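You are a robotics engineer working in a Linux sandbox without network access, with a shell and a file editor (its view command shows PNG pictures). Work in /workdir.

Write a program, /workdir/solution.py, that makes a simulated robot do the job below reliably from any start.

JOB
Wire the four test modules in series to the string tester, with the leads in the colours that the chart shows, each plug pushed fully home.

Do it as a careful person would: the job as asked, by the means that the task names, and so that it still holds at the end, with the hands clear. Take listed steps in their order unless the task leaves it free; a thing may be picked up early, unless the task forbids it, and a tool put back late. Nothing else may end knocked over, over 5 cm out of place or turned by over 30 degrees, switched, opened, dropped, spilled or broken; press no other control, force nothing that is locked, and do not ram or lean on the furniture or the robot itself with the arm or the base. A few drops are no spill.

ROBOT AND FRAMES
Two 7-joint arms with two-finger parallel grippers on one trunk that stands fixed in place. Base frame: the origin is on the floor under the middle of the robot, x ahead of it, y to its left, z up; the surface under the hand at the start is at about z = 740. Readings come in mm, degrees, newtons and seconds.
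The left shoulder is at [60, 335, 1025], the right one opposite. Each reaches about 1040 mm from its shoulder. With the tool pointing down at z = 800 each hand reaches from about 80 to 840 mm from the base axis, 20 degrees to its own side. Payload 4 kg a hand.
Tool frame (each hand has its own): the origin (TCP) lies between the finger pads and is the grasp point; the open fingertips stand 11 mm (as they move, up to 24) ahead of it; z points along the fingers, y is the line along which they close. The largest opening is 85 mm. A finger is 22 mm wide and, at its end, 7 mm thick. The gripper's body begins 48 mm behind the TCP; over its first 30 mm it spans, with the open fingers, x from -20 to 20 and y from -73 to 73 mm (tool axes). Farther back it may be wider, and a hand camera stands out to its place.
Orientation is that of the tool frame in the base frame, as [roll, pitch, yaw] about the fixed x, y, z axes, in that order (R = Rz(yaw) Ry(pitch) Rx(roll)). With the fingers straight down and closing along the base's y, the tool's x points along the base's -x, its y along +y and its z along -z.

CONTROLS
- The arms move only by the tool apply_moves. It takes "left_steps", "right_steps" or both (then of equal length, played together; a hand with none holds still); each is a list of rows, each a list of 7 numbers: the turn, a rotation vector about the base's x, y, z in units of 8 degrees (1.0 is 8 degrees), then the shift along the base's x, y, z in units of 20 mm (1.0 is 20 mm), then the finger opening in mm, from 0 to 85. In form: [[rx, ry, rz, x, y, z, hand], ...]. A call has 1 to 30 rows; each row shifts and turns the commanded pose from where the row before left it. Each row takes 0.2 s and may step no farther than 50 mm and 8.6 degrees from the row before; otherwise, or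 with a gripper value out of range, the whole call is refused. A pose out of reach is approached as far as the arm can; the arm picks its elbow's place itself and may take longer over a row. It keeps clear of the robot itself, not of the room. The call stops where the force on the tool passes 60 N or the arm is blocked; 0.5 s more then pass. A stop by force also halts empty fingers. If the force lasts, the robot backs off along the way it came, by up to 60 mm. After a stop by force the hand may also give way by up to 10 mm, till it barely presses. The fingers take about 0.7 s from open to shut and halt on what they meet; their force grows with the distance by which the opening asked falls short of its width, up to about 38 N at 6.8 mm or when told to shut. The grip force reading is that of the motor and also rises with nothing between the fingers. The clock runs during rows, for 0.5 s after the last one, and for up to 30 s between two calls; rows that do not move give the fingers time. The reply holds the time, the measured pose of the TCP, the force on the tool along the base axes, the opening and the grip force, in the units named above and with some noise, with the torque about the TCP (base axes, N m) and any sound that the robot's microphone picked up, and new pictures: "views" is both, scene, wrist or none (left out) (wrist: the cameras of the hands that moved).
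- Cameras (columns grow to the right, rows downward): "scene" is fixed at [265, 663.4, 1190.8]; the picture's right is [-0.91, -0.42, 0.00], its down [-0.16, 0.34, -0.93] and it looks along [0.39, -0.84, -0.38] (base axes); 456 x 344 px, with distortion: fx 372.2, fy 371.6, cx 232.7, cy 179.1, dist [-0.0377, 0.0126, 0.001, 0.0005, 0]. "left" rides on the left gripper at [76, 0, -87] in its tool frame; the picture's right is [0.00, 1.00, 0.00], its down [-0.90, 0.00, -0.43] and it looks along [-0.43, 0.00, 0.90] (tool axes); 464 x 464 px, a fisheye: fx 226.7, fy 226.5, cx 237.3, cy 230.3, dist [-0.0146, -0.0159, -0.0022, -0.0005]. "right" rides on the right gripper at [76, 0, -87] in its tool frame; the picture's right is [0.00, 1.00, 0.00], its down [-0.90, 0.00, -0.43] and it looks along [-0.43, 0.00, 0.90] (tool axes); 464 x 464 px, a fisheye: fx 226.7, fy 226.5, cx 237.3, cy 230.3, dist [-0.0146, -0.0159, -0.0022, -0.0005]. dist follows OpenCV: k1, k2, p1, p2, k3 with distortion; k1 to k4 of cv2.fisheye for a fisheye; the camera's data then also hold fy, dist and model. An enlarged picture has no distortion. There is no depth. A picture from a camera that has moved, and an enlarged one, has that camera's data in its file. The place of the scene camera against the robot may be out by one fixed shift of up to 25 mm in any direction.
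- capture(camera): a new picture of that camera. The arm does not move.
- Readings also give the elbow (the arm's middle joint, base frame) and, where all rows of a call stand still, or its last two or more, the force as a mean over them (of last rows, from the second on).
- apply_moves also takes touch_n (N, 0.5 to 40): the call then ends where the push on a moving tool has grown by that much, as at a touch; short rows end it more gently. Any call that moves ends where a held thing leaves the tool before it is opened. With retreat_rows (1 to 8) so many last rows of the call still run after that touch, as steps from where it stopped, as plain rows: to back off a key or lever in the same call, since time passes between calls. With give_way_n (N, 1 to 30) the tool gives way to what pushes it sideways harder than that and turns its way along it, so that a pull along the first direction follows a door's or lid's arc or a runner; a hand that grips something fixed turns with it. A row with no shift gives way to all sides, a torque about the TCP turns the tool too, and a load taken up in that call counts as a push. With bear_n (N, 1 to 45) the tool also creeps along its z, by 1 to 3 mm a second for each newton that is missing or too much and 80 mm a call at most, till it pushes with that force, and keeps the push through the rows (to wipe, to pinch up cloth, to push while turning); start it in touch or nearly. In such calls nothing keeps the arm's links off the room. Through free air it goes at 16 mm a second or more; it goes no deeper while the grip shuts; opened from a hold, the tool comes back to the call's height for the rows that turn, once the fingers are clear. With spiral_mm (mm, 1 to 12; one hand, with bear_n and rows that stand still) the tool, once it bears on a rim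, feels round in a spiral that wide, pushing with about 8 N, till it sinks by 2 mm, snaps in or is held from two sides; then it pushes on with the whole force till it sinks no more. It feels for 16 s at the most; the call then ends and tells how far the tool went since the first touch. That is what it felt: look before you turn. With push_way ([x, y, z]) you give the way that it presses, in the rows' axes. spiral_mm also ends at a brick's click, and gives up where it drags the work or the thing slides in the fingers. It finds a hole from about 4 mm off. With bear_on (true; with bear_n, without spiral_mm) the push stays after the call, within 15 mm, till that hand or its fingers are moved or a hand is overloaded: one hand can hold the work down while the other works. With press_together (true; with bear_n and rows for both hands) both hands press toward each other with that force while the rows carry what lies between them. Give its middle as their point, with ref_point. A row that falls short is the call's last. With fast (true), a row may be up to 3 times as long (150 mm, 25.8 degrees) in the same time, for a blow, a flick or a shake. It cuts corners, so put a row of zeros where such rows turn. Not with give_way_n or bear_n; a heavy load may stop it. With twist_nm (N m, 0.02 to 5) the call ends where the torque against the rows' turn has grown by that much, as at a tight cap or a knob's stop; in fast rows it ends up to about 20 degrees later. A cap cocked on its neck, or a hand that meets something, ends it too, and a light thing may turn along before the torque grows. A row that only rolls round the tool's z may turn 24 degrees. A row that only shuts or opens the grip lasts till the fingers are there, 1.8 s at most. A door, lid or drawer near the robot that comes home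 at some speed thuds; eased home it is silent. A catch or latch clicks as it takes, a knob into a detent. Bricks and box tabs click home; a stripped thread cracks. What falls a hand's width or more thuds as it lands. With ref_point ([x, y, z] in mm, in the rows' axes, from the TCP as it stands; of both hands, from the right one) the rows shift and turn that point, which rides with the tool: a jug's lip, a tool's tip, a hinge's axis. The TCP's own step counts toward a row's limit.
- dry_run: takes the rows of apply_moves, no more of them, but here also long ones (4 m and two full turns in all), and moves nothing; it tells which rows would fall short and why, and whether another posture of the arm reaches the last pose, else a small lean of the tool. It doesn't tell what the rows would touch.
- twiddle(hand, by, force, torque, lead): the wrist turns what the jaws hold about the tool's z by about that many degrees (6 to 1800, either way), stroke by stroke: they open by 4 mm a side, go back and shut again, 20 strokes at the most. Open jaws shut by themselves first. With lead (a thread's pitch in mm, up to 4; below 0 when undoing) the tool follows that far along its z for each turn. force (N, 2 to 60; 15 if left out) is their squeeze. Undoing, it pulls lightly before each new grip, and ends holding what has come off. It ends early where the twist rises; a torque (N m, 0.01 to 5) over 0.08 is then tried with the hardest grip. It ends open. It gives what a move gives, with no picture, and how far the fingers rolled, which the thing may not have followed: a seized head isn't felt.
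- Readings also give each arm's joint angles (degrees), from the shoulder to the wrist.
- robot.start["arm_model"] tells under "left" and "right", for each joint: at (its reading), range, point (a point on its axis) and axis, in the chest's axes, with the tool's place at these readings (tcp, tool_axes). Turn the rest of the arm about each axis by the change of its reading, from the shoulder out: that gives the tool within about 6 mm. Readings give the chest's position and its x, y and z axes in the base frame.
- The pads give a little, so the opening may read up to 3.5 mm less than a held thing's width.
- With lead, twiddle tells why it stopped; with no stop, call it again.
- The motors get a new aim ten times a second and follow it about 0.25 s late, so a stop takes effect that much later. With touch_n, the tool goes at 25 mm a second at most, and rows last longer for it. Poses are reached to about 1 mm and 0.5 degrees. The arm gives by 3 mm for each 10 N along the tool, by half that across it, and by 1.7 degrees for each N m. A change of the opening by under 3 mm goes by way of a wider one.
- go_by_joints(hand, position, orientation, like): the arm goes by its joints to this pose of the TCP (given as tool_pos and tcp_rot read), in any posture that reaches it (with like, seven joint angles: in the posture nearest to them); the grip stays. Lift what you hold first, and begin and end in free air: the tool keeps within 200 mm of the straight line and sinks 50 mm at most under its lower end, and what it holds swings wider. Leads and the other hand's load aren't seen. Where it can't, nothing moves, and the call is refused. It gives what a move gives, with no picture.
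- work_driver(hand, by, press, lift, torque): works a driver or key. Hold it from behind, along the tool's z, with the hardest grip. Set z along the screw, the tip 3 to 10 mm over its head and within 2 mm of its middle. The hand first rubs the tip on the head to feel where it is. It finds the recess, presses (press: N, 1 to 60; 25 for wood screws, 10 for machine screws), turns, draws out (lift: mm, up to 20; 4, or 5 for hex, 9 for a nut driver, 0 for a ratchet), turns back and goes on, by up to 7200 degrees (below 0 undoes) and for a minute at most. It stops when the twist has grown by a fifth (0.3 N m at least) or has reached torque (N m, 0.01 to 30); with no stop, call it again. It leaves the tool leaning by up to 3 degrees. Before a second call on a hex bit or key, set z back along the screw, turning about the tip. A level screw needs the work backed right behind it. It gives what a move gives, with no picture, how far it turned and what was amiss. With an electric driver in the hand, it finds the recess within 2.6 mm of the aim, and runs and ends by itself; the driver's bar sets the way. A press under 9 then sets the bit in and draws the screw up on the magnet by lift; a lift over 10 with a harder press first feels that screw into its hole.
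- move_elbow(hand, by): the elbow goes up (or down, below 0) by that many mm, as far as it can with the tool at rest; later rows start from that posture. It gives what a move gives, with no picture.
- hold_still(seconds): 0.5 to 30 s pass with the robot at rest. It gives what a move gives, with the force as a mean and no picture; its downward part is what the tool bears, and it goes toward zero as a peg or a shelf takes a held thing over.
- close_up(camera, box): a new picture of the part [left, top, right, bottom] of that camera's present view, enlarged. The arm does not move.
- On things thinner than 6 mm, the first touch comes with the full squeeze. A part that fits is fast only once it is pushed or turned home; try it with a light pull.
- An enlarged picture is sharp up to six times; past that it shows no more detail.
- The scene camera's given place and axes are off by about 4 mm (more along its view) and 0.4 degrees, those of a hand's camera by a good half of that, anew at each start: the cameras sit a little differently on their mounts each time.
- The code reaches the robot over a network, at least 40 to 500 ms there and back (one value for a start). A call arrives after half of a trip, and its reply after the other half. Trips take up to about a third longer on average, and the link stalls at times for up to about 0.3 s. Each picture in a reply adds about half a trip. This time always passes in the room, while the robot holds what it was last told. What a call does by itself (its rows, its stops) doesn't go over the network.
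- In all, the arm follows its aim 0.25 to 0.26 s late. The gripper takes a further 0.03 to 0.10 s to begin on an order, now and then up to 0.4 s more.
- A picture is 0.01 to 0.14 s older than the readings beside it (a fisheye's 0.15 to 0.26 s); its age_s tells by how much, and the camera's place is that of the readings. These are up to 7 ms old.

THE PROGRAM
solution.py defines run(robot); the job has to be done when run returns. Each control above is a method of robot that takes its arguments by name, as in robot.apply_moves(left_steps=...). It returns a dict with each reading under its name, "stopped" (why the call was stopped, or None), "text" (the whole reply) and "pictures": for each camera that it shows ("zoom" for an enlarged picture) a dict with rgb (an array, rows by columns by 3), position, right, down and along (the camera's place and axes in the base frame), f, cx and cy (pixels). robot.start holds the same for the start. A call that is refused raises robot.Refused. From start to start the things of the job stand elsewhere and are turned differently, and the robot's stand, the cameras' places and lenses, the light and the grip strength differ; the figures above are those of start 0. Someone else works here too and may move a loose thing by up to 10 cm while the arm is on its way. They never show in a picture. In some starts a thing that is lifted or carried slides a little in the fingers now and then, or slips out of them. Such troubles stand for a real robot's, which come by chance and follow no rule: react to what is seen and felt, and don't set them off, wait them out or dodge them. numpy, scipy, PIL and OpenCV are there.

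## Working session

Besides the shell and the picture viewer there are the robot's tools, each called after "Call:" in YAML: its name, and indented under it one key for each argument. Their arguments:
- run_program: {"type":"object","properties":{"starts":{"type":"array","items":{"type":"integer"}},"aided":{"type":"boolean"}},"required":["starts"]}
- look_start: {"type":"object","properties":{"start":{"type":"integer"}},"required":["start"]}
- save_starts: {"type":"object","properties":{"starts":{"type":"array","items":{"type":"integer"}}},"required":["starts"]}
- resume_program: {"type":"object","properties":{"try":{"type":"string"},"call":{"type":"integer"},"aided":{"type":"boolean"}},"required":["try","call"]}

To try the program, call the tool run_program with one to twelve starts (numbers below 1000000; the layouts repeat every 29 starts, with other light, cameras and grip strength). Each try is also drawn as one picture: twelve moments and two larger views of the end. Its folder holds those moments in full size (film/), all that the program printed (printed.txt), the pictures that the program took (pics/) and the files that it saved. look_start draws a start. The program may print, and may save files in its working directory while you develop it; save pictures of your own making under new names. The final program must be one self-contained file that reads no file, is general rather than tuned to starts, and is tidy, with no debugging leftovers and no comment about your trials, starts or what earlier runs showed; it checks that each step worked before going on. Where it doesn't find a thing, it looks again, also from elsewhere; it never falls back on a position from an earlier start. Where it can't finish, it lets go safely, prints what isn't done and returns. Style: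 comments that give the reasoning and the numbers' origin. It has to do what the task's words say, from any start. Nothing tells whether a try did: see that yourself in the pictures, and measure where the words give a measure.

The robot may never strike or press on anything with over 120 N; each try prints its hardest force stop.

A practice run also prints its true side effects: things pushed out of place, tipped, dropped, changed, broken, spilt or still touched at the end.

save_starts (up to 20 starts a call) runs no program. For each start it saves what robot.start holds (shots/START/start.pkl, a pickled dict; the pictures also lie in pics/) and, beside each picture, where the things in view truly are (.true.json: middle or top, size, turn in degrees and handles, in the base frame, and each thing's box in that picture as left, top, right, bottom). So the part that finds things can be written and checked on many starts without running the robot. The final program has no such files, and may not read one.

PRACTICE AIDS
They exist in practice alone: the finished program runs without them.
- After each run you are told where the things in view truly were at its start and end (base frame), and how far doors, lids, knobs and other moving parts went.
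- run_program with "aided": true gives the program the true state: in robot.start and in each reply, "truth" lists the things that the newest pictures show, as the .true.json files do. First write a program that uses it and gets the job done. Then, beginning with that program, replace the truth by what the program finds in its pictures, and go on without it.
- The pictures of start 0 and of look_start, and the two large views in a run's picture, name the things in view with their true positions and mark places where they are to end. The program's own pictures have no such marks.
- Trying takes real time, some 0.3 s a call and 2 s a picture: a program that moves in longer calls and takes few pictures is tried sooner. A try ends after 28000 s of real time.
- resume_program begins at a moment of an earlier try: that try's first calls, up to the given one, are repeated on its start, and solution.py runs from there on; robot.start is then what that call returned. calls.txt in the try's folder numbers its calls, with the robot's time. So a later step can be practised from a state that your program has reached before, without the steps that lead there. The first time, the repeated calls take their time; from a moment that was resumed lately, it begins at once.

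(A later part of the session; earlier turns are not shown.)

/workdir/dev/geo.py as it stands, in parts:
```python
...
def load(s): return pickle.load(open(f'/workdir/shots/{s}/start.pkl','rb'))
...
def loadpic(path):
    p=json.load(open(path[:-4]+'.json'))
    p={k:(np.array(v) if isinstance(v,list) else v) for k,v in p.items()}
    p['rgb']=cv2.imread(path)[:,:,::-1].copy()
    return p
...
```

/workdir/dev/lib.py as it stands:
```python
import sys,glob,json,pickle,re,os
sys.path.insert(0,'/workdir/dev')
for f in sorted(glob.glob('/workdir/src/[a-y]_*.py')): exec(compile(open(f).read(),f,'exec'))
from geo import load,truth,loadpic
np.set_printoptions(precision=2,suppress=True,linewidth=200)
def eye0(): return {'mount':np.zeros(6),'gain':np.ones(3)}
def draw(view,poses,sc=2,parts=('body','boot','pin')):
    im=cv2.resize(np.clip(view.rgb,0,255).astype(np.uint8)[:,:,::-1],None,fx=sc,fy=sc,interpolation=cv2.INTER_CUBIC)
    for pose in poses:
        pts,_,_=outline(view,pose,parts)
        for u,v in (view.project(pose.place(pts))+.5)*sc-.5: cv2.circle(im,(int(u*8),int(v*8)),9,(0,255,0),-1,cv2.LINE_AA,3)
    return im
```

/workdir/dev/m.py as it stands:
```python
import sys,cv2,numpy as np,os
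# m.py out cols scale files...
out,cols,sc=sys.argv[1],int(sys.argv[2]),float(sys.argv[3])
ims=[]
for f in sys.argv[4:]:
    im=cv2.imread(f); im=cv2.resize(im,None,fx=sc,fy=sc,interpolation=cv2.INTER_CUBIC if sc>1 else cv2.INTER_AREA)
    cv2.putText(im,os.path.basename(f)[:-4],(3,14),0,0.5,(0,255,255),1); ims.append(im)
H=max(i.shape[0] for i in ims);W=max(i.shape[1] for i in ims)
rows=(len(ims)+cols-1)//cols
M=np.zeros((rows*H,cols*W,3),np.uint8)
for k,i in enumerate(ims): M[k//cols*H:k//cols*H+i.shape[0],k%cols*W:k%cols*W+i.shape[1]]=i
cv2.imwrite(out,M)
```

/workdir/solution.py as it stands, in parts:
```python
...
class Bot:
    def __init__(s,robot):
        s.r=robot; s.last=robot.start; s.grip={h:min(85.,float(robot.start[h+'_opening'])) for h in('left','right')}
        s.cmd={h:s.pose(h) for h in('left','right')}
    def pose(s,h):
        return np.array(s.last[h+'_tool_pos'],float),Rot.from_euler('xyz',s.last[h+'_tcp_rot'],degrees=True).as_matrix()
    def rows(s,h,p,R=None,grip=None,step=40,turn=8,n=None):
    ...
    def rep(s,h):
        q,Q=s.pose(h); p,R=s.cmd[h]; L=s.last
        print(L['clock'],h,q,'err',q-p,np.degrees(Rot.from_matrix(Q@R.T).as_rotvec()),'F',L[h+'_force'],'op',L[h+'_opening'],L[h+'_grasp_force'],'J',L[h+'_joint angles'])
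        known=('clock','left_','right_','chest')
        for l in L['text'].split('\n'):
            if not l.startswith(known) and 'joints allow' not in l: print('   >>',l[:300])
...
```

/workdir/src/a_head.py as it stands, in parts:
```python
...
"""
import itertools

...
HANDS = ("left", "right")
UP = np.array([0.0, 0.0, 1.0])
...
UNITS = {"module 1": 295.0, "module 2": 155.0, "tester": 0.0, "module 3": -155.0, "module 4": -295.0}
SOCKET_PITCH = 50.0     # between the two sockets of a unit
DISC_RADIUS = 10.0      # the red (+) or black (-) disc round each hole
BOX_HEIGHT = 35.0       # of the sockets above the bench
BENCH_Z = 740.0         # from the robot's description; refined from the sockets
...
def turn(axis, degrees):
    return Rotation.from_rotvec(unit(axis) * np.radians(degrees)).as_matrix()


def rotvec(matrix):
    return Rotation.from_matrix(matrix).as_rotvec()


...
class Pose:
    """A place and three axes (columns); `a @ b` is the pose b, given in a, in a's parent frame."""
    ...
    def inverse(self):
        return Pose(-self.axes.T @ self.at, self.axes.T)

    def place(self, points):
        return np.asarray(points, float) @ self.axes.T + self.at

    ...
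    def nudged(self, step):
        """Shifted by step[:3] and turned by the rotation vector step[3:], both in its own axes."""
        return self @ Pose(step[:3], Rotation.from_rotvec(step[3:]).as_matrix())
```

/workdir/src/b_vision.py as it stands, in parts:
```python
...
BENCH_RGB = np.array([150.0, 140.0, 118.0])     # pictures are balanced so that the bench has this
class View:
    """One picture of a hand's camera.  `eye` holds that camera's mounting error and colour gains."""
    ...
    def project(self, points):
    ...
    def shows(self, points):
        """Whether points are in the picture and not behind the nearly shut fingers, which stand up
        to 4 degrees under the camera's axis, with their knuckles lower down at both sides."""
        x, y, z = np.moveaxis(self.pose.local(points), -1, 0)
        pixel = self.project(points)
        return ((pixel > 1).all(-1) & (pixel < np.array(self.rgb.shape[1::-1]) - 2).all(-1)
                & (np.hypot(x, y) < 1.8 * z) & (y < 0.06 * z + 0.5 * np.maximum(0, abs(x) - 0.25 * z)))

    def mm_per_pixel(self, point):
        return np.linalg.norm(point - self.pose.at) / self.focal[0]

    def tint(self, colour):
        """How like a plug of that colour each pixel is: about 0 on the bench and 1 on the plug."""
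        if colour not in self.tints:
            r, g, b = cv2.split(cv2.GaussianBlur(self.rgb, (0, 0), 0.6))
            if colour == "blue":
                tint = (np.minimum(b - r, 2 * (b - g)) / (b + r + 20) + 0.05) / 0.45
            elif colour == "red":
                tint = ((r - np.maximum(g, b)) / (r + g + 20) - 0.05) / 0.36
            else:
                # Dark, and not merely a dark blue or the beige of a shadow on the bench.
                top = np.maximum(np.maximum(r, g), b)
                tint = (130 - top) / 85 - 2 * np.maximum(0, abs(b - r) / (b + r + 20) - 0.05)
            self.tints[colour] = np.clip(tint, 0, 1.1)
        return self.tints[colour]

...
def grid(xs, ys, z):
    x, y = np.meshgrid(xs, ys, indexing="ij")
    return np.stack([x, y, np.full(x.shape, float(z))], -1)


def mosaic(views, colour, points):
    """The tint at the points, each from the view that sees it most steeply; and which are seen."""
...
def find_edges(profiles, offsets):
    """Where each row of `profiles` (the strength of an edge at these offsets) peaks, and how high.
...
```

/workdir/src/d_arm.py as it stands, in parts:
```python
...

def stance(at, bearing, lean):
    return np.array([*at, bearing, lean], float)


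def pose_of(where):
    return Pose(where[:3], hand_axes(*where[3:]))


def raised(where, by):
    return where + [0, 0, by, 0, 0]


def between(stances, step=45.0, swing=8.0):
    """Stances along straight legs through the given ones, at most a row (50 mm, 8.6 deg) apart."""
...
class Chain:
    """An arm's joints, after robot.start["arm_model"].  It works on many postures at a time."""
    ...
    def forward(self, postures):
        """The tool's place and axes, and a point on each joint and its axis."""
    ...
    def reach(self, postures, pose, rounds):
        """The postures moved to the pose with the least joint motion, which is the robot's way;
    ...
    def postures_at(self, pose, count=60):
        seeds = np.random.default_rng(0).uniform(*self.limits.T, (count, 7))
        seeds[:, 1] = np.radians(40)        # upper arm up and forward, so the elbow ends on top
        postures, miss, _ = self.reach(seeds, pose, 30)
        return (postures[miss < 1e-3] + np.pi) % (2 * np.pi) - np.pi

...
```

```bash
cd /workdir/dev && cat > t3.py <<'EOF'
from lib import *
import time
d=load(0)
def room(self, postures, path):
    out=np.full((6,len(postures)),90.); outward=np.sign(self.points[0,1]); far=np.zeros(len(postures))
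    for where in path:
        before = postures
        postures, miss, points = self.reach(postures, pose_of(where), 4)
        ends = np.minimum(postures - self.limits[:, 0], self.limits[:, 1] - postures)
        e4=ends[:,3].copy(); ends[:, 3] = postures[:, 3] - np.radians(15)
        elbow = points[:, 3]
        out=np.minimum(out,[np.degrees(e4),np.degrees(ends.min(1)), np.where(miss < 2e-3, 90, -90),45 - np.degrees(abs(postures - before).max(1)),(elbow[:, 2] - BENCH_Z - 200) / 3, (outward * elbow[:, 1] - 50) / 3])
        far=np.maximum(far,abs(elbow[:,1]))
    return out,far,postures
for side,sg in (('left',1),('right',-1)):
    ch=Chain(d,side)
    for X,Y in ((697,-110),(697,100),(747,-110),(747,100)):
        post=stance([X-200,Y+sg*210,950],360,0)
        Q=ch.postures_at(pose_of(post),200); r0=ch.room(Q,[post]); Q=Q[r0>10]
        el=ch.forward(Q)[2][:,3]
        print(side,X,Y,len(Q))
        rng=np.random.default_rng(1); res=[]; cases=[]
        for b in (180,225,270,315,360,405,450,495,540):
          for k in range(4):
            sy=Y+sg*rng.choice([320,270,180,130,25,-25]); p=[X-rng.uniform(60 if abs(b-360)>50 else 120,260),sy+rng.uniform(-150,100)*sg,768]
            g=stance(p,b,24); ins=stance([X-21,sy,798],360,-66)
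            route=[post,raised(g,110),g,raised(g,50),stance([X-120,sy,840],360,-35),raised(ins,30),ins,ins+[-36,0,16,0,0],ins+[-80,0,80,0,40],post]
            res.append(room(ch,Q,between(route))[0]); cases.append(b)
        full=np.array(res); res=full.min(1); cases=np.array(cases)
        print('  best per bearing',{b:res[cases==b].max(1).round().astype(int).tolist() for b in sorted(set(cases.tolist()))})
        mid=(cases>200)&(cases<520)
        o=np.argsort(-(res[mid]>5).mean(0)-res[mid].mean(0)/1000)[:3]
        for i in o: print('   ',np.degrees(Q[i]).round(),(res[mid,i]>5).mean().round(2),el[i].round(),(full[mid][:,:,i]<5).sum(0),[int((res[cases==b,i]>5).sum()) for b in sorted(set(cases))])
EOF
python3 t3.py
```

```text
left 697 -110 68
  best per bearing {180: [22, 22, 14, 20], 225: [-90, 5, 16, 16], 270: [16, 12, 16, 7], 315: [7, 13, -90, -90], 360: [25, 18, 22, 15], 405: [17, 25, 29, 17], 450: [28, 21, 15, 21], 495: [16, 17, 16, 16], 540: [17, 28, 21, 17]}
    [ -7.  47. -68.  83.  44.  79. -63.] 0.71 [ 360.  378. 1316.] [3 6 3 1 1 7] [4, 2, 4, 1, 4, 4, 3, 2, 0]
    [ -8.  48. -71.  83.  46.  80. -64.] 0.71 [ 366.  382. 1309.] [3 6 3 1 2 7] [4, 2, 4, 1, 4, 4, 3, 2, 0]
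    [ -5.  43. -61.  84.  38.  75. -59.] 0.68 [ 343.  364. 1334.] [3 5 4 3 1 8] [4, 2, 4, 2, 4, 3, 3, 1, 0]
left 697 100 98
  best per bearing {180: [13, 14, 27, 13], 225: [21, 24, 15, 13], 270: [15, 24, 15, 19], 315: [13, 15, 10, -14], 360: [14, 16, 16, 15], 405: [16, 25, 14, 16], 450: [16, 14, 28, 14], 495: [28, 16, 23, 16], 540: [16, 16, 11, 16]}
    [13. 23. 14. 97. -6. 61.  4.] 0.64 [ 222.  300. 1412.] [ 1  1  0  0  1 10] [1, 2, 2, 2, 4, 3, 3, 2, 2]
    [12. 23. 14. 97. -6. 61.  3.] 0.64 [ 222.  300. 1412.] [ 1  1  0  0  1 10] [1, 2, 2, 2, 4, 3, 3, 2, 2]
    [ 9. 23.  9. 97. -4. 61.  1.] 0.64 [ 222.  310. 1412.] [ 1  1  0  0  1 10] [1, 2, 2, 2, 4, 3, 3, 2, 2]
left 747 -110 65
  best per bearing {180: [22, 22, 9, 19], 225: [-90, 1, 25, 13], 270: [25, 13, 25, -90], 315: [-90, 9, -90, -90], 360: [20, 7, 14, -5], 405: [25, 15, 28, 25], 450: [25, 25, -90, 26], 495: [9, 23, 17, 24], 540: [23, 28, 24, 23]}
    [ -4.  51. -65.  73.  45.  82. -57.] 0.64 [ 379.  363. 1297.] [5 9 6 0 2 8] [4, 2, 3, 1, 3, 4, 3, 2, 0]
    [ -5.  52. -67.  73.  47.  84. -58.] 0.57 [ 385.  368. 1290.] [ 5 11  6  0  2  8] [4, 2, 3, 0, 2, 4, 3, 2, 0]
    [ -6.  54. -73.  73.  51.  86. -60.] 0.54 [ 396.  375. 1274.] [ 5 12  6  0  0  8] [4, 2, 3, 0, 2, 4, 3, 1, 0]
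left 747 100 103
  best per bearing {180: [21, 22, 25, 22], 225: [19, 22, 24, 22], 270: [24, 23, 24, 17], 315: [22, 24, -8, -90], 360: [22, 19, 24, 16], 405: [24, 25, 22, 24], 450: [24, 23, 27, 23], 495: [27, 24, 27, 24], 540: [24, 24, 17, 24]}
    [ 17.  30.  23.  87. -12.  66.   9.] 0.71 [ 263.  274. 1389.] [2 2 1 1 0 7] [3, 2, 4, 2, 4, 3, 3, 2, 4]
    [11. 29. 13. 87. -7. 65.  4.] 0.64 [ 262.  297. 1392.] [ 2  2  1  0  0 10] [1, 2, 2, 2, 4, 3, 3, 2, 3]
    [10. 29. 12. 87. -6. 65.  3.] 0.64 [ 262.  301. 1392.] [ 2  2  1  0  0 10] [1, 2, 2, 2, 4, 3, 3, 2, 3]
right 697 -110 99
  best per bearing {180: [12, 12, 26, 14], 225: [27, 23, 16, 14], 270: [16, 24, 16, 24], 315: [14, 16, 24, 27], 360: [14, 15, 16, 15], 405: [16, 14, 13, 16], 450: [15, 13, 14, 13], 495: [24, 16, 26, 16], 540: [16, 14, 11, 16]}
    [11. 23. 14. 97. -6. 61.  5.] 0.64 [ 223. -303. 1412.] [ 0  0  1  0  0 10] [3, 2, 2, 2, 4, 3, 3, 2, 0]
    [ -42.   54.  -88.   95. -126.  -86.  129.] 0.64 [ 301. -565. 1277.] [0 9 0 0 6 0] [2, 4, 4, 4, 4, 2, 0, 0, 0]
    [ -42.   54.  -89.   95. -126.  -86.  129.] 0.64 [ 301. -565. 1277.] [0 9 0 0 6 0] [2, 4, 4, 4, 4, 2, 0, 0, 0]
right 697 100 68
  best per bearing {180: [26, 26, 10, 26], 225: [10, 25, 17, 28], 270: [17, 25, 17, 26], 315: [28, 29, 19, -90], 360: [25, 18, 21, 16], 405: [16, -90, 19, 17], 450: [6, 20, -90, 20], 495: [13, 16, 14, 16], 540: [16, 23, 20, 16]}
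    [ -9.  46. -68.  84.  43.  78. -62.] 0.79 [ 356. -385. 1319.] [3 6 3 0 0 4] [0, 1, 4, 3, 4, 3, 3, 4, 4]
    [-10.  49. -73.  84.  47.  81. -65.] 0.75 [ 369. -394. 1303.] [3 7 3 0 0 4] [0, 0, 4, 3, 4, 3, 3, 4, 4]
    [-11.  54. -82.  84.  54.  86. -69.] 0.71 [ 391. -405. 1274.] [3 8 3 0 0 3] [0, 0, 4, 3, 4, 3, 2, 4, 4]
right 747 -110 102
  best per bearing {180: [20, 20, 26, 21], 225: [26, 24, 24, 22], 270: [24, 24, 24, 25], 315: [22, 23, 22, 27], 360: [22, 19, 23, 16], 405: [24, 10, 22, 24], 450: [23, 22, 13, 22], 495: [22, 25, 24, 24], 540: [24, 23, 19, 24]}
    [11. 29. 15. 87. -8. 65.  6.] 0.64 [ 263. -297. 1392.] [ 0  0  0  0  0 10] [3, 2, 2, 2, 4, 3, 3, 2, 2]
    [ 9. 29. 12. 87. -6. 65.  5.] 0.64 [ 263. -304. 1393.] [ 0  0  0  0  0 10] [3, 2, 2, 2, 4, 3, 3, 2, 3]
    [ 5. 29.  6. 87. -3. 65.  2.] 0.64 [ 263. -317. 1393.] [ 0  0  0  0  0 10] [3, 2, 2, 2, 4, 3, 3, 2, 4]
right 747 100 68
  best per bearing {180: [26, 26, -90, 26], 225: [-90, 19, 23, 26], 270: [24, 26, 24, 24], 315: [25, 28, -90, -90], 360: [21, 8, 15, 0], 405: [24, -90, 17, 24], 450: [-90, 27, -91, 26], 495: [11, 24, 13, 24], 540: [24, 21, 27, 24]}
    [ -6.  51. -67.  74.  47.  83. -57.] 0.68 [ 382. -375. 1292.] [6 9 6 2 4 6] [0, 1, 4, 2, 3, 3, 2, 4, 4]
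    [ -8.  55. -75.  74.  52.  87. -61.] 0.61 [ 397. -386. 1270.] [ 6 11  6  2  2  5] [0, 0, 4, 2, 2, 3, 2, 4, 4]
    [ -5.  49. -62.  74.  42.  81. -54.] 0.57 [ 370. -366. 1307.] [6 9 6 4 4 7] [0, 0, 2, 2, 3, 3, 2, 4, 4]
```

```bash
cd /workdir && grep -h ">>" runs/*/printed.txt | cut -c1-330 | sort | uniq | head -30; ls runs/005_start0/pics/*.png | xargs -n1 basename | tr '\n' ' '; python3 dev/m.py view/a.png 4 1 runs/005_start0/pics/00[5-9]*.png runs/005_start0/pics/010*.png runs/004_start0/pics/01[1-4]*.png
```

```text
   >> heard: snap
   >> right hand out of reach, approached as far as the arm can: row 1 (row 1: joint 6, 7 at its end (1 is at the shoulder); short by 36.0 mm and 3.0 degrees)
   >> right hand out of reach, approached as far as the arm can: row 10 (row 10: joint 7 at its end (1 is at the shoulder); short by 14.0 mm and 4.0 degrees)
   >> right hand out of reach, approached as far as the arm can: row 12 (row 12: joint 6 at its end (1 is at the shoulder); short by 23.0 mm and 7.0 degrees)
   >> right hand out of reach, approached as far as the arm can: row 12 (row 12: joint 6, 7 at its end (1 is at the shoulder); short by 8.0 mm and 6.0 degrees)
   >> right hand out of reach, approached as far as the arm can: row 5 (row 5: joint 6, 7 at its end (1 is at the shoulder); short by 9.0 mm and 7.0 degrees)
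   >> stopped in row 3 (left hand): it sank and bears again, or is held from two sides; the commanded pose is now the measured one
   >> stopped in row 3 (left hand): the force on the tool changed by as much as was asked; the commanded pose now lies on the row's line, as far along as the tool got
   >> stopped in row 6 (left hand): the force on the tool changed by as much as was asked; the commanded pose now lies on the row's line, as far along as the tool got
   >> stopped in row 8 (left hand): the force on the tool changed by as much as was asked; the commanded pose now lies on the row's line, as far along as the tool got
   >> the left tool went since the first touch: [-0.5, 0.1, -7.4]
000_left.png 000_right.png 000_scene.png 005_right.png 006_zoom.png 009_right.png 010_zoom.png 015_zoom.png 016_zoom.png 017_zoom.png 018_zoom.png 019_zoom.png 020_zoom.png 022_right.png 023_zoom.png 026_zoom.png 028_zoom.png 030_zoom.png 
```

View /workdir/view/a.png

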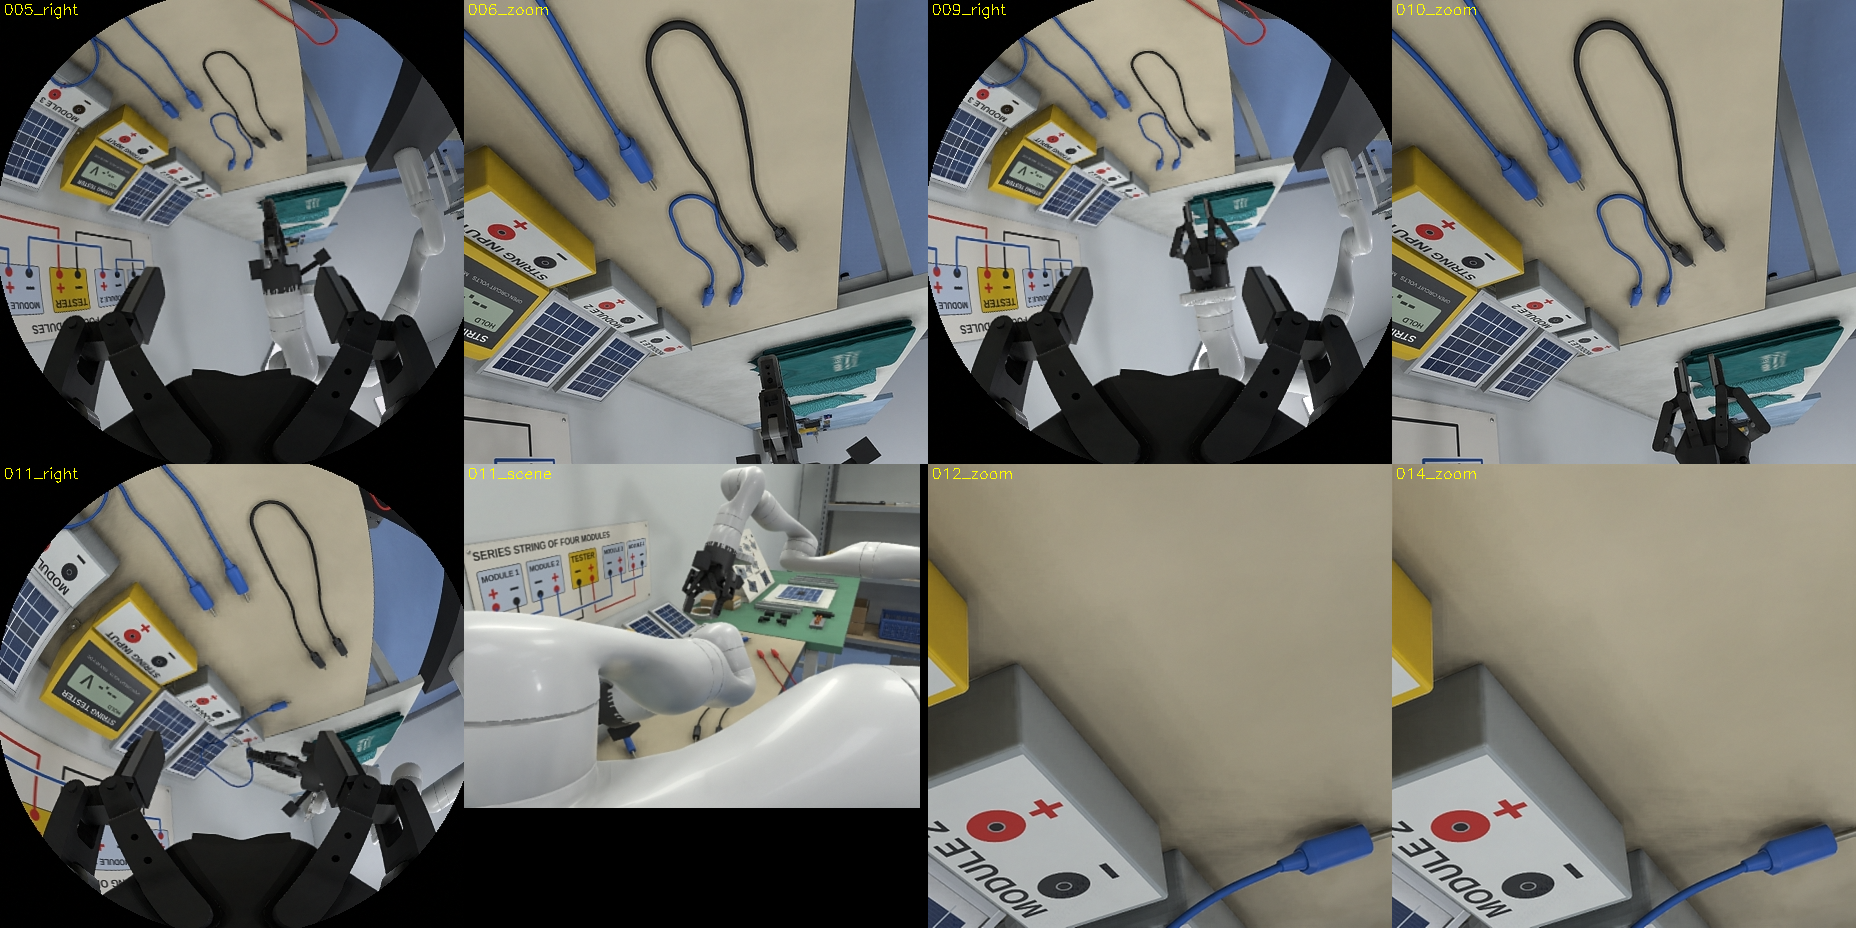

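```bash
cd /workdir && head -12 runs/005_start0/printed.txt | cut -c1-200; head -30 dev/e3.py
```

```text
1.4 left [519.6 118.8 900.1] err [-0.4 -1.2  0.1] [ 0.1  0.2 -0. ] F [0.0, 0.5, 1.0] op 13.8 0.0 J [5.8, 38.6, -31.7, 85.9, 21.8, 62.0, 137.7]
   t move 1.4
5.2 right [ 508.4 -193.3 1013.1] err [-11.6 -23.3  13.1] [ -9.76   9.88 -15.84] F [0.1, -0.6, 0.4] op 85.1 0.1 J [-18.8, 109.9, -170.6, 106.0, 87.6, 117.1, 175.2]
   >> right hand out of reach, approached as far as the arm can: row 12 (row 12: joint 6, 7 at its end (1 is at the shoulder); short by 8.0 mm and 6.0 degrees)
   t move 4.7
6.5 right [ 508.4 -193.3 1013. ] err [-11.6 -23.3  13. ] [ -9.74   9.93 -15.75] F [-0.1, -0.4, 0.4] op 85.1 0.0 J [-18.8, 109.9, -170.6, 105.9, 87.6, 117.1, 175.2]
   t cap 7.8
   t zoom 9.8
10.5 left [519.6 119.9 899.6] err [-0.4 -0.1 -0.4] [0.1 0.1 0.1] F [0.7, 0.6, 0.3] op 27.9 0.0 J [18.7, 34.9, -9.4, 86.6, 6.4, 59.2, 60.2]
13.8 left [520.5 150.1 899.8] err [ 0.5  0.1 -0.2] [ 0.   -0.1   0.03] F [-0.3, 0.5, -0.7] op 27.9 0.0 J [48.4, 62.7, 10.1, 58.9, 33.5, 101.8, 43.4]
15.4 right [ 506.7 -228.6 1013.4] err [-13.3  21.4  13.4] [ 25.89  -4.74 -18.39] F [-0.6, 0.4, -0.3] op 85.1 0.0 J [-27.0, 89.2, -144.6, 98.7, 80.9, 117.5, 175.3]
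   >> right hand out of reach, approached as far as the arm can: row 5 (row 5: joint 6, 7 at its end (1 is at the shoulder); short by 9.0 mm and 7.0 degrees)
def run(robot):
    b=Bot(robot); t0=time.time()
    def T(s): print('   t',s,round(time.time()-t0,1))
    # right hand looks at left gripper from the side
    b.move('left',[520,120,900],DOWN,grip=14); T('move')
    b.move('right',[520,-170,1000],ori(270,65)); T('move')
    b.move('right',[520,-170,1000],still=2)
    robot.capture(camera='right'); T('cap')
    z=robot.close_up(camera='right',box=[130,60,330,260]); T('zoom')
    b.move('left',[520,120,900],ori(270,0),grip=28,still=2)
    robot.capture(camera='right')
    z=robot.close_up(camera='right',box=[130,60,330,260])
    b.move('left',[520,150,900],ori(270,60),still=2)
    b.move('right',[520,-250,1000],ori(270,0))
    b.move('left',[720,330,900],ori(270,-45),grip=85,still=2) if 0 else None
    b.move('left',[600,230,950],ori(180,0),grip=85,still=2)
    for bx in ([20,200,120,300],[0,100,200,300],[100,100,364,364],[0,0,464,464],[300,20,377,97],[200,200,230,300]):
        try:
            z=robot.close_up(camera='left',box=bx); print(bx,z['text'],{k:v for k,v in z['pictures']['zoom'].items() if k!='rgb'},z['pictures']['zoom']['rgb'].shape)
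        except robot.Refused as e: print(bx,e)
    T('zooms')
    b.move('right',[700,-440,860],ori(270,30),still=2)
    robot.capture(camera='right')
    z=robot.close_up(camera='right',box=[80,100,330,350])
    b.move('right',[700,-100,900],ori(180,0),still=2)
    z=robot.close_up(camera='right',box=[130,130,340,340])
    b.move('right',[620,-40,900],ori(180,20),still=2)
    z=robot.close_up(camera='right',box=[130,130,340,340])
    b.move('right',[620,-200,900],ori(200,20),still=2)
    z=robot.close_up(camera='right',box=[130,130,340,340])
```

```bash
cd /workdir && python3 - <<'EOF'
import re
p='src/b_vision.py'; s=open(p).read()
s=s.replace('''            else:
                # Dark, and not merely''','''            elif colour == "disc":
                tint = (170 - g) / 120      # red or black, on the white of a unit's top
            else:
                # Dark, and not merely''')
open(p,'w').write(s)
EOF
cat > src/c_rig.py <<'EOF'
# ---------------------------------------------------------------------------------- the rig

DISC_PLACES = np.array([[0, y + side * SOCKET_PITCH / 2, 0] for y in UNITS.values() for side in (1, -1)])


def circle(radius, count):
    angle = np.linspace(0, 2 * np.pi, count, endpoint=False)
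    return radius * np.column_stack([np.cos(angle), np.sin(angle), 0 * angle])


def disc_scores(tint, cell):
    """In a map of the disc tint: how much darker each disc-sized spot is than the ring round it."""
    reach = int(15 / cell)
    radius = np.hypot(*np.mgrid[-reach:reach + 1, -reach:reach + 1]) * cell
    inner, outer = radius < DISC_RADIUS - 1, (radius > DISC_RADIUS + 1) & (radius < 15)
    return cv2.filter2D(tint, -1, (inner / inner.sum() - outer / outer.sum()).astype(np.float32))


def find_row(views):
    """The pose of the row of ten sockets (x away from the robot), or None if too few are seen."""
    cell = 2.0
    points = grid(np.arange(450, 1000, cell), np.arange(-700, 700, cell), BENCH_Z + BOX_HEIGHT)
    tint, seen = mosaic(views, "disc", points)
    scores = np.clip(disc_scores(tint, cell) * seen, 0, 0.6)
    best, row = 0.0, None
    for yaw in np.arange(-25, 25.1, 0.5):
        shifts = np.round(DISC_PLACES @ turn(UP, yaw).T / cell).astype(int)
        total = sum(np.roll(scores, -shift[:2], (0, 1)) for shift in shifts)
        if total.max() > best:
            best, row = total.max(), Pose(points.reshape(-1, 3)[total.argmax()], turn(UP, yaw))
    return row if best > 0.6 * 6.5 else None


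def find_disc(view, guess):
    """The middle of the disc within 7 mm of a guess, in the guess's level; None if not clear."""
    if not view.shows(guess + circle(20, 8)).all():
        return None
    tint = view.tint("disc")
    points = grid(np.arange(-22, 22.1), np.arange(-22, 22.1), 0) + guess
    scores = disc_scores(view.read(tint, points), 1.0)[15:-15, 15:-15]
    middle = points[15:-15, 15:-15].reshape(-1, 3)[scores.argmax()]
    spokes, offsets = circle(1, 48), np.linspace(-2.5, 2.5, 26)
    for _ in range(2):
        line = middle + spokes[:, None] * (DISC_RADIUS + offsets)[:, None]
        step = 0.5 * spokes[:, None]
        out, drop = find_edges(view.read(tint, line - step) - view.read(tint, line + step), offsets)
        # A shift shows as a sine wave in the radii; blur adds the same to them all.
        slope = np.column_stack([spokes[:, :2], np.ones(len(spokes))])
        fit = least_squares(lambda p: slope @ p - out, np.zeros(3), loss="cauchy", f_scale=0.15)
        middle = middle + [*fit.x[:2], 0]
    return middle if ((abs(fit.fun) < 0.3) & (drop > 0.15)).mean() > 0.75 else None


def calibrate(row, sights):
    """Fits the row's pose and each camera's mounting error to discs seen from several sides.

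    `sights` holds (side, view, number of the disc, pixel).  A mounting error turns with the hand
    while the discs stay put, which is what tells the two apart."""
    def unpack(p):
        mounts = p[6:].reshape(2, 6) * [3, 3, 3, 0.004, 0.004, 0.004]       # the stated errors
        return row.nudged(p[:6] * [10, 10, 10, 0.001, 0.001, 0.02]), dict(zip(HANDS, mounts))

    def misses(p):
        moved, mounts = unpack(p)
        result = [p]
        for side, view, number, pixel in sights:
            view.pose, disc = view.given.nudged(mounts[side]), moved.place(DISC_PLACES[number])
            result.append((view.project(disc) - pixel) * view.mm_per_pixel(disc) / 0.15)
        return np.concatenate(result)

    return unpack(least_squares(misses, np.zeros(18), loss="soft_l1", f_scale=2.0).x)
EOF
cat >> src/d_arm.py <<'EOF'


class Hand:
    """One arm with its gripper and camera."""

    def __init__(self, robot, side):
        self.robot, self.side, self.chain = robot, side, Chain(robot.start, side)
        self.outward = 1 if side == "left" else -1
        self.eye = {"mount": np.zeros(6), "gain": np.ones(3)}
        self.opening, self.stance = OPEN, stance([0, 0, 0], 180, 0)
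        self.read(robot.start, True)

    def read(self, reply, anew):
        """Takes in a reply.  After a stop, the next rows count `anew` from where the tool is."""
        self.reply = reply
        axes = Rotation.from_euler("xyz", reply[self.side + "_tcp_rot"], degrees=True).as_matrix()
        self.pose = Pose(reply[self.side + "_tool_pos"], axes)
        self.posture = np.radians(reply[self.side + "_joint angles"])
        self.width = reply[self.side + "_opening"]
        if anew:
            bearing = np.degrees(np.arctan2(axes[0, 1], -axes[1, 1]))
            bearing += 360 * round((self.stance[3] - bearing) / 360)
            self.aim = self.pose
            self.stance = stance(self.pose.at, bearing, np.degrees(np.arctan2(-axes[2, 0], -axes[2, 2])))

    def rows(self, aim, path):
        rows = []
        for pose in map(pose_of, path):
            swing, shift = np.degrees(rotvec(pose.axes @ aim.axes.T)), pose.at - aim.at
            count = int(max(np.linalg.norm(swing) / 8.5, np.linalg.norm(shift) / 49)) + 1
            rows += [np.r_[swing / 8 / count, shift / 20 / count, self.opening].tolist()] * count
            aim = pose
        return rows

    def play(self, rows, **options):
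        """Plays rows and tells whether they all ran."""
        for i in range(0, len(rows), 30):
            reply = self.robot.apply_moves(**{self.side + "_steps": rows[i:i + 30]}, **options)
            short = bool(reply["stopped"]) or "out of reach" in reply["text"]
            self.read(reply, short)
            if short:
                return False
        return True

    def go(self, *stances, step=45.0, **options):
        """Moves through the stances and tells whether it got there."""
        path = between([self.stance, *stances], step)
        rows = self.rows(self.aim, path)
        self.aim, self.stance = pose_of(path[-1]), path[-1]
        if not self.play(rows, **options):
            # The bearing is counted on past full turns; take its count from the nearest stance.
            self.stance = min(path, key=lambda s: np.linalg.norm(s[:3] - self.pose.at))
            self.read(self.reply, True)
            return False
        return True

    def grip(self, opening):
        self.opening = opening
        self.play([[0, 0, 0, 0, 0, 0, opening]])

    def repose(self, where, posture):
        """Goes to a stance in free air by the joints, into the given posture."""
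        pose = pose_of(where)
        angles = Rotation.from_matrix(pose.axes).as_euler("xyz", degrees=True)
        reply = self.robot.go_by_joints(hand=self.side, position=pose.at.tolist(),
                                        orientation=angles.tolist(), like=np.degrees(posture).tolist())
        self.stance = where
        self.read(reply, bool(reply["stopped"]))
        if not reply["stopped"]:
            self.aim = pose

    def look(self):
        self.wide = View(self.robot.capture(camera=self.side)["pictures"][self.side], self.eye)
        return self.wide

    def zoom(self, points, margin):
        """An enlarged picture of the points and `margin` mm round them."""
        lens = copy.copy(self.wide)
        lens.pose = self.pose @ self.mounting
        pixels = lens.project(np.atleast_2d(points))
        half = np.ptp(pixels, axis=0).max() / 2 + margin / lens.mm_per_pixel(np.atleast_2d(points).mean(0))
        half = np.clip(half, 38, 170)       # sharp up to six times; wider than this is too warped
        middle = np.clip((pixels.min(0) + pixels.max(0)) / 2, half, np.array(lens.rgb.shape[1::-1]) - half)
        box = [int(round(v)) for v in (*(middle - half), *(middle + half))]
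        return View(self.robot.close_up(camera=self.side, box=box)["pictures"]["zoom"], self.eye)
EOF
python3 - <<'EOF'
p='/workdir/src/d_arm.py'; s=open(p).read()
s=s.replace('''        self.read(robot.start, True)

''','''        self.read(robot.start, True)
        self.wide = View(robot.start["pictures"][side], self.eye)
        self.mounting = self.pose.inverse() @ self.wide.given

''')
s=s.replace('''def stance(at, bearing''','''OPEN = 26.0     # leaves 6 mm to either side of a plug, and fits in between a lead's two plugs


def stance(at, bearing''')
open(p,'w').write(s)
p='/workdir/src/a_head.py'; s=open(p).read()
s=s.replace('import itertools','import copy\nimport itertools')
open(p,'w').write(s)
EOF
cat > dev/build.py <<'EOF'
import sys,glob
parts=[open(f).read().rstrip('\n') for f in sorted(glob.glob('/workdir/src/[a-z]_*.py'))]
parts+=[open(f).read().rstrip('\n') for f in sys.argv[1:]]
open('/workdir/solution.py','w').write('\n\n\n'.join(parts)+'\n')
compile(open('/workdir/solution.py').read(),'solution.py','exec')
EOF
cat > dev/e5.py <<'EOF'
import time,pickle
np.set_printoptions(precision=2,suppress=True,linewidth=200)
def run(robot):
    t0=time.time()
    H={s:Hand(robot,s) for s in HANDS}
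    for h in H.values():
        print(h.go(stance([480,h.outward*210,960],360,-8)),np.degrees(h.posture),h.pose.at)
    V=[h.look() for h in H.values()]
    for h,v in zip(H.values(),V):
        g=grid(np.arange(470,640,10),v.pose.at[1]*0.6+np.arange(-100,100,10),740)
        h.eye['gain']=BENCH_RGB/np.median(v.read(v.rgb,g).reshape(-1,3),0); v.rgb*=h.eye['gain'].astype(np.float32)
    row=find_row(V); print(row.at,row.axes[:,0],time.time()-t0)
    sights=[]
    for h in H.values():
        o=h.outward; discs=row.place(DISC_PLACES); mine=discs[:6] if o>0 else discs[4:]
        post=stance(row.place([-200,o*210,175]),360,0)
        for st,pts in ((None,mine),(stance(row.place([-60,o*290,110]),360-o*75,10),mine[1:-1]),(stance(row.place([-50,o*225,75]),360,-60),mine[1:-1]),(post,mine)):
            if st is not None: print(h.go(st),np.degrees(h.posture),h.pose.at-st[:3])
            v=h.zoom(pts,25)
            for n,dd in enumerate(discs):
                m=find_disc(v,dd)
                if m is not None: sights.append((h.side,v,n,v.project(m))); print('  ',n,m-dd)
    row2,mounts=calibrate(row,sights)
    print(row2.at,np.degrees(rotvec(row2.axes)),{k:v*[1,1,1,57,57,57] for k,v in mounts.items()},time.time()-t0)
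    for side,v,n,px in sights:
        v.pose=v.given.nudged(mounts[side]); dd=row2.place(DISC_PLACES[n]); print(side,n,(v.project(dd)-px)*v.mm_per_pixel(dd))
    L,R=H['left'],H['right']
    L.go(stance([480,250,1000],360,0))
    st=stance([480,-170,1000],450,-85)
    Q=R.chain.postures_at(pose_of(st)); R.repose(st,Q[R.chain.room(Q,[st]).argmax()])
    R.go(st); print(R.pose.at-st[:3])
    R.zoom(L.pose.place([[0,0,30],[0,0,-180]]),30); print('Lpose',L.pose.at.tolist(),L.pose.axes.tolist(),L.width)
    L.go(stance([480,250,1000],450,0))
    R.zoom(L.pose.place([[0,0,30],[0,0,-180]]),30); print('Lpose',L.pose.at.tolist(),L.pose.axes.tolist(),L.width)
    print(time.time()-t0)
EOF
python3 dev/build.py dev/e5.py
```

```text
(no output)
```

Call:
run_program:
  starts: [0,1]
  aided: true

```text
start 0: the program ran to its end; ended at 34 s after 24 calls; force stops 0; side effects: none; picture: runs/007_start0/film.png
truly, at the start (base frame, mm): black tester lead middle [512.0, -32.0, 743.0]; black banana plug middle [472.0, 101.0, 747.0], turned 63.0 degrees; black banana plug middle [512.0, 114.0, 747.0], turned 63.0 degrees; red tester lead middle [412.0, -195.0, 739.0]; red banana plug middle [472.0, -326.0, 747.0], turned -155.0 degrees; red banana plug middle [507.0, -303.0, 747.0], turned -155.0 degrees; blue link lead middle [556.0, 76.0, 743.0]; blue banana plug middle [560.0, 200.0, 747.0], turned 118.0 degrees; blue banana plug middle [596.0, 180.0, 747.0], turned 15.0 degrees; blue link lead middle [598.0, -185.0, 743.0]; blue banana plug middle [575.0, -65.0, 747.0], turned 142.0 degrees; blue banana plug middle [617.0, -64.0, 747.0], turned 135.0 degrees; blue link lead middle [643.0, -289.0, 757.0]; blue banana plug middle [584.0, -387.0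, 747.0], turned 128.0 degrees; blue banana plug middle [620.0, -409.0, 747.0], turned 129.0 degrees
truly, at the end (base frame, mm): black tester lead middle [512.0, -32.0, 743.0]; black banana plug middle [472.0, 101.0, 747.0], turned 63.0 degrees; black banana plug middle [512.0, 114.0, 747.0], turned 63.0 degrees; red tester lead middle [412.0, -195.0, 739.0]; red banana plug middle [472.0, -326.0, 747.0], turned -155.0 degrees; red banana plug middle [507.0, -303.0, 747.0], turned -155.0 degrees; blue link lead middle [556.0, 76.0, 743.0]; blue banana plug middle [560.0, 200.0, 747.0], turned 118.0 degrees; blue banana plug middle [596.0, 180.0, 747.0], turned 15.0 degrees; blue link lead middle [598.0, -185.0, 743.0]; blue banana plug middle [575.0, -65.0, 747.0], turned 142.0 degrees; blue banana plug middle [617.0, -64.0, 747.0], turned 135.0 degrees; blue link lead middle [643.0, -289.0, 757.0]; blue banana plug middle [584.0, -387.0, 747.0], turned 128.0 degrees; blue banana plug middle [620.0, -409.0, 747.0], turned 129.0 degrees; folded teal t-shirt middle [441.0, 628.0, 769.0], turned -89.0 degrees
True [ 21.2  17.1   4.7 103.6   1.   51.6 -17.4] [479.6 208.6 960. ]
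False [ -26.4   66.6 -116.5   89.    64.4  117.4  175.5] [ 468.1 -255.4 1024.4]
[700. -52. 775.] [ 1.   -0.01  0.  ] 13.774955034255981
   0 [-2.65  0.51  0.  ]
   1 [-2.24  0.07  0.  ]
   2 [-1.58 -0.17  0.  ]
   3 [-1.26 -0.46  0.  ]
   4 [-0.54 -0.59  0.  ]
True [ 9.7 49.9 -8.2 60.8 15.6 75.3 54.9] [ 0.97  0.89 -1.5 ]
   0 [-3.61 -3.03  0.  ]
   1 [-3.15 -3.16  0.  ]
   2 [-2.28 -3.5   0.  ]
True [ 21.3  46.9  -5.7 123.3 -30.3 -52.9   9.7] [ 0.23  0.07 -1.  ]
True [ 58.7  37.9  63.4  91.  -34.8  72.9  10. ] [-0.04  0.16 -0.2 ]
   0 [-3.   -0.05  0.  ]
   1 [-2.66 -0.25  0.  ]
   2 [-1.98 -0.57  0.  ]
   4 [-0.99 -0.56  0.  ]
   7 [2.12 1.24 0.  ]
   8 [2.41 0.19 0.  ]
   9 [ 2.75 -0.37  0.  ]
False [ -26.4   66.5 -116.3   89.1   64.4  117.3  175.4] [-169.57   86.27  138.5 ]
   7 [1.98 1.34 0.  ]
   8 [2.47 0.21 0.  ]
False [ -26.3   66.6 -116.3   89.3   64.4  117.2  175.7] [-180.44   22.46  172.4 ]
   7 [2.  1.3 0. ]
   8 [2.42 0.19 0.  ]
False [ -26.4   66.6 -116.3   89.5   64.3  117.1  175.5] [-31.38   6.35  71.9 ]
   7 [2.25 1.09 0.  ]
   8 [ 2.8  -0.04  0.  ]
   9 [ 2.98 -0.58  0.  ]
[697.06 -54.21 777.76] [-0.07  0.   -0.04] {'left': array([ 0.75,  2.46, -0.73, -0.02,  0.21,  0.12]), 'right': array([-0.45, -2.11,  0.13,  0.13, -0.01, -0.1 ])} 44.42175817489624
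left 0 [ 0.65 -0.03]
left 1 [0.33 0.06]
left 2 [0.38 0.09]
left 3 [0.07 0.01]
left 4 [-0.1  -0.09]
left 0 [-0.16 -0.05]
left 1 [-0.07 -0.06]
left 2 [0.17 0.07]
left 0 [-0.33 -0.01]
left 1 [-0.23 -0.01]
left 2 [-0.26  0.12]
left 4 [-0.02 -0.07]
right 7 [ 0.08 -0.01]
right 8 [-0.17  0.01]
right 9 [-0.14 -0.08]
right 7 [-0.13 -0.05]
right 8 [-0.13 -0.04]
right 7 [-0.07 -0.03]
right 8 [-0.15 -0.02]
right 7 [0.29 0.08]
right 8 [0.39 0.08]
right 9 [0.26 0.06]
[ 0.1  0.2 -0.1]
Lpose [480.5, 250.7, 1001.1] [[0.9999939076577904, 0.0034906035662378133, 1.8276924558205873e-05], [0.0034906514152237326, -0.9999801999887294, -0.005235931932136362], [0.0, 0.00523596383141982, -0.9999862922474267]] 26.2
Lpose [480.4, 249.4, 999.4] [[2.6153412795897404e-16, 0.9999939076577903, 0.0034906514152236385], [0.9999939076577903, -1.218464730286465e-05, 0.0034906301489807754], [0.003490651415223732, 0.0034906301489806817, -0.9999878153526973]] 26.2
60.121723890304565

start 1: the program ran to its end; ended at 32 s after 24 calls; force stops 0; side effects: none; picture: runs/007_start1/film.png
truly, at the start (base frame, mm): black tester lead middle [579.0, 202.0, 743.0]; black banana plug middle [540.0, 323.0, 747.0], turned 167.0 degrees; black banana plug middle [575.0, 347.0, 747.0], turned 80.0 degrees; red tester lead middle [549.0, -163.0, 743.0]; red banana plug middle [506.0, -301.0, 747.0], turned 127.0 degrees; red banana plug middle [548.0, -307.0, 747.0], turned 36.0 degrees; blue link lead middle [666.0, 122.0, 743.0]; blue banana plug middle [604.0, 225.0, 747.0], turned 171.0 degrees; blue banana plug middle [642.0, 243.0, 747.0], turned 157.0 degrees; blue link lead middle [619.0, -94.0, 743.0]; blue banana plug middle [628.0, 27.0, 747.0], turned 149.0 degrees; blue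 banana plug middle [669.0, 18.0, 747.0], turned 146.0 degrees; blue link lead middle [617.0, -212.0, 744.0]; blue banana plug middle [588.0, -331.0, 747.0], turned 164.0 degrees; blue banana plug middle [630.0, -333.0, 747.0], turned 161.0 degrees
truly, at the end (base frame, mm): black tester lead middle [579.0, 202.0, 743.0]; black banana plug middle [540.0, 323.0, 747.0], turned 167.0 degrees; black banana plug middle [575.0, 347.0, 747.0], turned 80.0 degrees; red tester lead middle [549.0, -163.0, 743.0]; red banana plug middle [506.0, -301.0, 747.0], turned 127.0 degrees; red banana plug middle [548.0, -307.0, 747.0], turned 36.0 degrees; blue link lead middle [666.0, 122.0, 743.0]; blue banana plug middle [604.0, 225.0, 747.0], turned 171.0 degrees; blue banana plug middle [642.0, 243.0, 747.0], turned 157.0 degrees; blue link lead middle [619.0, -94.0, 743.0]; blue banana plug middle [628.0, 27.0, 747.0], turned 149.0 degrees; blue banana plug middle [669.0, 18.0, 747.0], turned 146.0 degrees; blue link lead middle [617.0, -212.0, 744.0]; blue banana plug middle [588.0, -331.0, 747.0], turned 164.0 degrees; blue banana plug middle [630.0, -333.0, 747.0], turned 161.0 degrees
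8   60.9  117.6  175.3] [ 436.  -213.7 1038.9]
[746.  -4. 775.] [1.   0.01 0.  ] 13.832662105560303
   0 [2.98 0.35 0.  ]
   1 [2.43 0.65 0.  ]
   2 [1.57 0.92 0.  ]
   3 [1.08 1.14 0.  ]
   4 [0.02 1.91 0.  ]
True [  3.8  55.3 -12.8  49.9  19.8  80.9  59.2] [ 1.13 -0.67 -0.7 ]
   1 [4.36 1.85 0.  ]
   2 [2.79 2.5  0.  ]
True [ 10.5  47.9  -8.4 119.1 -22.8 -49.6  12.3] [ 0.26 -0.56  0.5 ]
   4 [3.04 3.08 0.  ]
   5 [2.6  4.02 0.  ]
True [ 37.5  33.6  38.   84.5 -21.4  69.2   3.4] [ 0.92 -0.75  0.3 ]
   0 [2.31 0.14 0.  ]
   1 [1.79 0.28 0.  ]
   2 [0.94 1.08 0.  ]
   3 [0.53 1.44 0.  ]
   4 [-0.36  2.32  0.  ]
   6 [ 2.92 -0.65  0.  ]
   7 [ 2.13 -1.25  0.  ]
   8 [ 0.81 -1.89  0.  ]
False [ -20.9   64.1 -117.5   90.9   60.9  117.4  175.2] [-252.63   81.81  153.2 ]
   6 [ 3.11 -0.59  0.  ]
   7 [ 2.4  -1.09  0.  ]
   8 [ 1.16 -1.91  0.  ]
   9 [ 0.42 -2.29  0.  ]
False [ -20.9   64.3 -117.6   91.1   61.   117.4  175.6] [-262.17   16.43  187.  ]
   6 [ 3.02 -0.75  0.  ]
   7 [ 2.27 -1.22  0.  ]
   8 [ 1.09 -1.99  0.  ]
   9 [ 0.37 -2.33  0.  ]
False [ -21.    64.3 -117.6   91.5   60.9  117.2  175.4] [-112.84    2.64   85.9 ]
   7 [ 2.73 -1.25  0.  ]
   8 [ 1.49 -1.92  0.  ]
   9 [ 0.7  -2.38  0.  ]
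[746.79  -4.47 775.62] [ 0.18  0.   -0.16] {'left': array([ 1.22, -1.4 , -5.09, -0.5 , -0.14,  0.12]), 'right': array([ 0.92,  0.16,  3.03, -0.02,  0.04,  0.04])} 42.57635450363159
left 0 [-0.03  0.16]
left 1 [0.11 0.02]
left 2 [-0.16  0.04]
left 3 [-0.26  0.04]
left 4 [-0.03 -0.05]
left 1 [ 0.94 -0.22]
left 2 [-0.19  0.06]
left 4 [-0.26 -0.11]
left 5 [0.11 0.04]
left 0 [-0.05 -0.03]
left 1 [-0.23 -0.14]
left 2 [ 0.19 -0.16]
left 3 [ 0.23 -0.  ]
left 4 [0.26 0.24]
right 6 [-0.11 -0.02]
right 7 [-0.18  0.13]
right 8 [-0.42  0.01]
right 6 [ 0.06 -0.13]
right 7 [ 0.02 -0.11]
right 8 [ 0.01 -0.06]
right 9 [-0.08 -0.05]
right 6 [0.03 0.08]
right 7 [-0.07  0.09]
right 8 [-0.04  0.08]
right 9 [-0.13  0.04]
right 7 [0.46 0.02]
right 8 [ 0.4  -0.11]
right 9 [0.31 0.02]
[0.1 0.2 0.1]
Lpose [480.1, 248.7, 1000.4] [[0.9999847691815925, 0.0017361872453327636, 0.005238994052882659], [0.00174530444136891, -0.9999969697785368, -0.0017361872453327775], [0.005235963831419579, 0.0017453044413689239, -0.9999847691815925]] 26.3
Lpose [479.8, 249.1, 1000.7] [[0.001745325707611806, 0.9999923952134788, 0.0034875999461123574], [0.9999969538288953, -0.0017392254091092736, -0.0017514074074208405], [-0.0017453283658983086, 0.0034906460986588498, -0.9999923845803574]] 26.3
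56.79038619995117
```

```bash
cd /workdir && ls -la --time-style=full-iso runs/007_start0 runs/007_start1 | cut -c30-; ls runs/007_start0/pics/*.png | xargs -n1 basename | tr '\n' ' '; cd dev; cat > t5.py <<'EOF'
from lib import *
fs=sorted(glob.glob('/workdir/runs/007_start0/pics/*zoom.png'))[-2:]
poses=[Pose([480.5, 250.7, 1001.1],[[0.9999939076577904, 0.0034906035662378133, 1.8276924558205873e-05], [0.0034906514152237326, -0.9999801999887294, -0.005235931932136362], [0.0, 0.00523596383141982, -0.9999862922474267]]),Pose([480.4, 249.4, 999.4],[[2.6153412795897404e-16, 0.9999939076577903, 0.0034906514152236385], [0.9999939076577903, -1.218464730286465e-05, 0.0034906301489807754], [0.003490651415223732, 0.0034906301489806817, -0.9999878153526973]])]
ims=[]
for k,(f,P) in enumerate(zip(fs,poses)):
    v=View(loadpic(f),eye0()); r=1/3
    Z,A=np.meshgrid(np.arange(-210,40,r),np.arange(-130,130,r),indexing='ij')
    pts=np.stack([A,0*A,Z] if k==0 else [0*A,A,Z],-1)
    im=np.clip(v.read(v.rgb,P.place(pts))/255,0,1)**0.55*255; im=im.astype(np.uint8)[:,:,::-1].copy()
    for z in range(-200,40,20): cv2.line(im,(0,int((z+210)/r)),(im.shape[1],int((z+210)/r)),(0,200,200),1); cv2.putText(im,str(z),(0,int((z+210)/r)),0,.4,(0,0,255))
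    for a in range(-120,130,20): cv2.line(im,(int((a+130)/r),0),(int((a+130)/r),im.shape[0]),(0,200,200),1); cv2.putText(im,str(a),(int((a+130)/r),12),0,.4,(0,0,255))
    ims.append(im)
cv2.imwrite('/workdir/view/a.png',np.hstack(ims))
EOF
python3 t5.py
```

```text
096 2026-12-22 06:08:59.324800182 +0000 .
096 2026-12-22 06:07:49.664797636 +0000 ..
477 1970-01-01 00:00:00.000000000 +0000 calls.txt
096 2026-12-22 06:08:59.316800182 +0000 film
564 1970-01-01 00:00:00.000000000 +0000 film.png
096 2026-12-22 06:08:50.648799865 +0000 pics
314 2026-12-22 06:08:50.656799865 +0000 printed.txt
537 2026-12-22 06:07:49.597405801 +0000 solution.py



96 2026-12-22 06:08:56.376800074 +0000 .
96 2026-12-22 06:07:49.664797636 +0000 ..
77 1970-01-01 00:00:00.000000000 +0000 calls.txt
96 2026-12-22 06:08:56.368800074 +0000 film
98 1970-01-01 00:00:00.000000000 +0000 film.png
96 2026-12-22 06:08:47.319789400 +0000 pics
02 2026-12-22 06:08:47.324799743 +0000 printed.txt
37 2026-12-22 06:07:49.670970026 +0000 solution.py
000_left.png 000_right.png 000_scene.png 004_left.png 005_right.png 006_zoom.png 009_zoom.png 011_zoom.png 014_zoom.png 015_zoom.png 017_zoom.png 019_zoom.png 021_zoom.png 027_zoom.png 029_zoom.png 
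```

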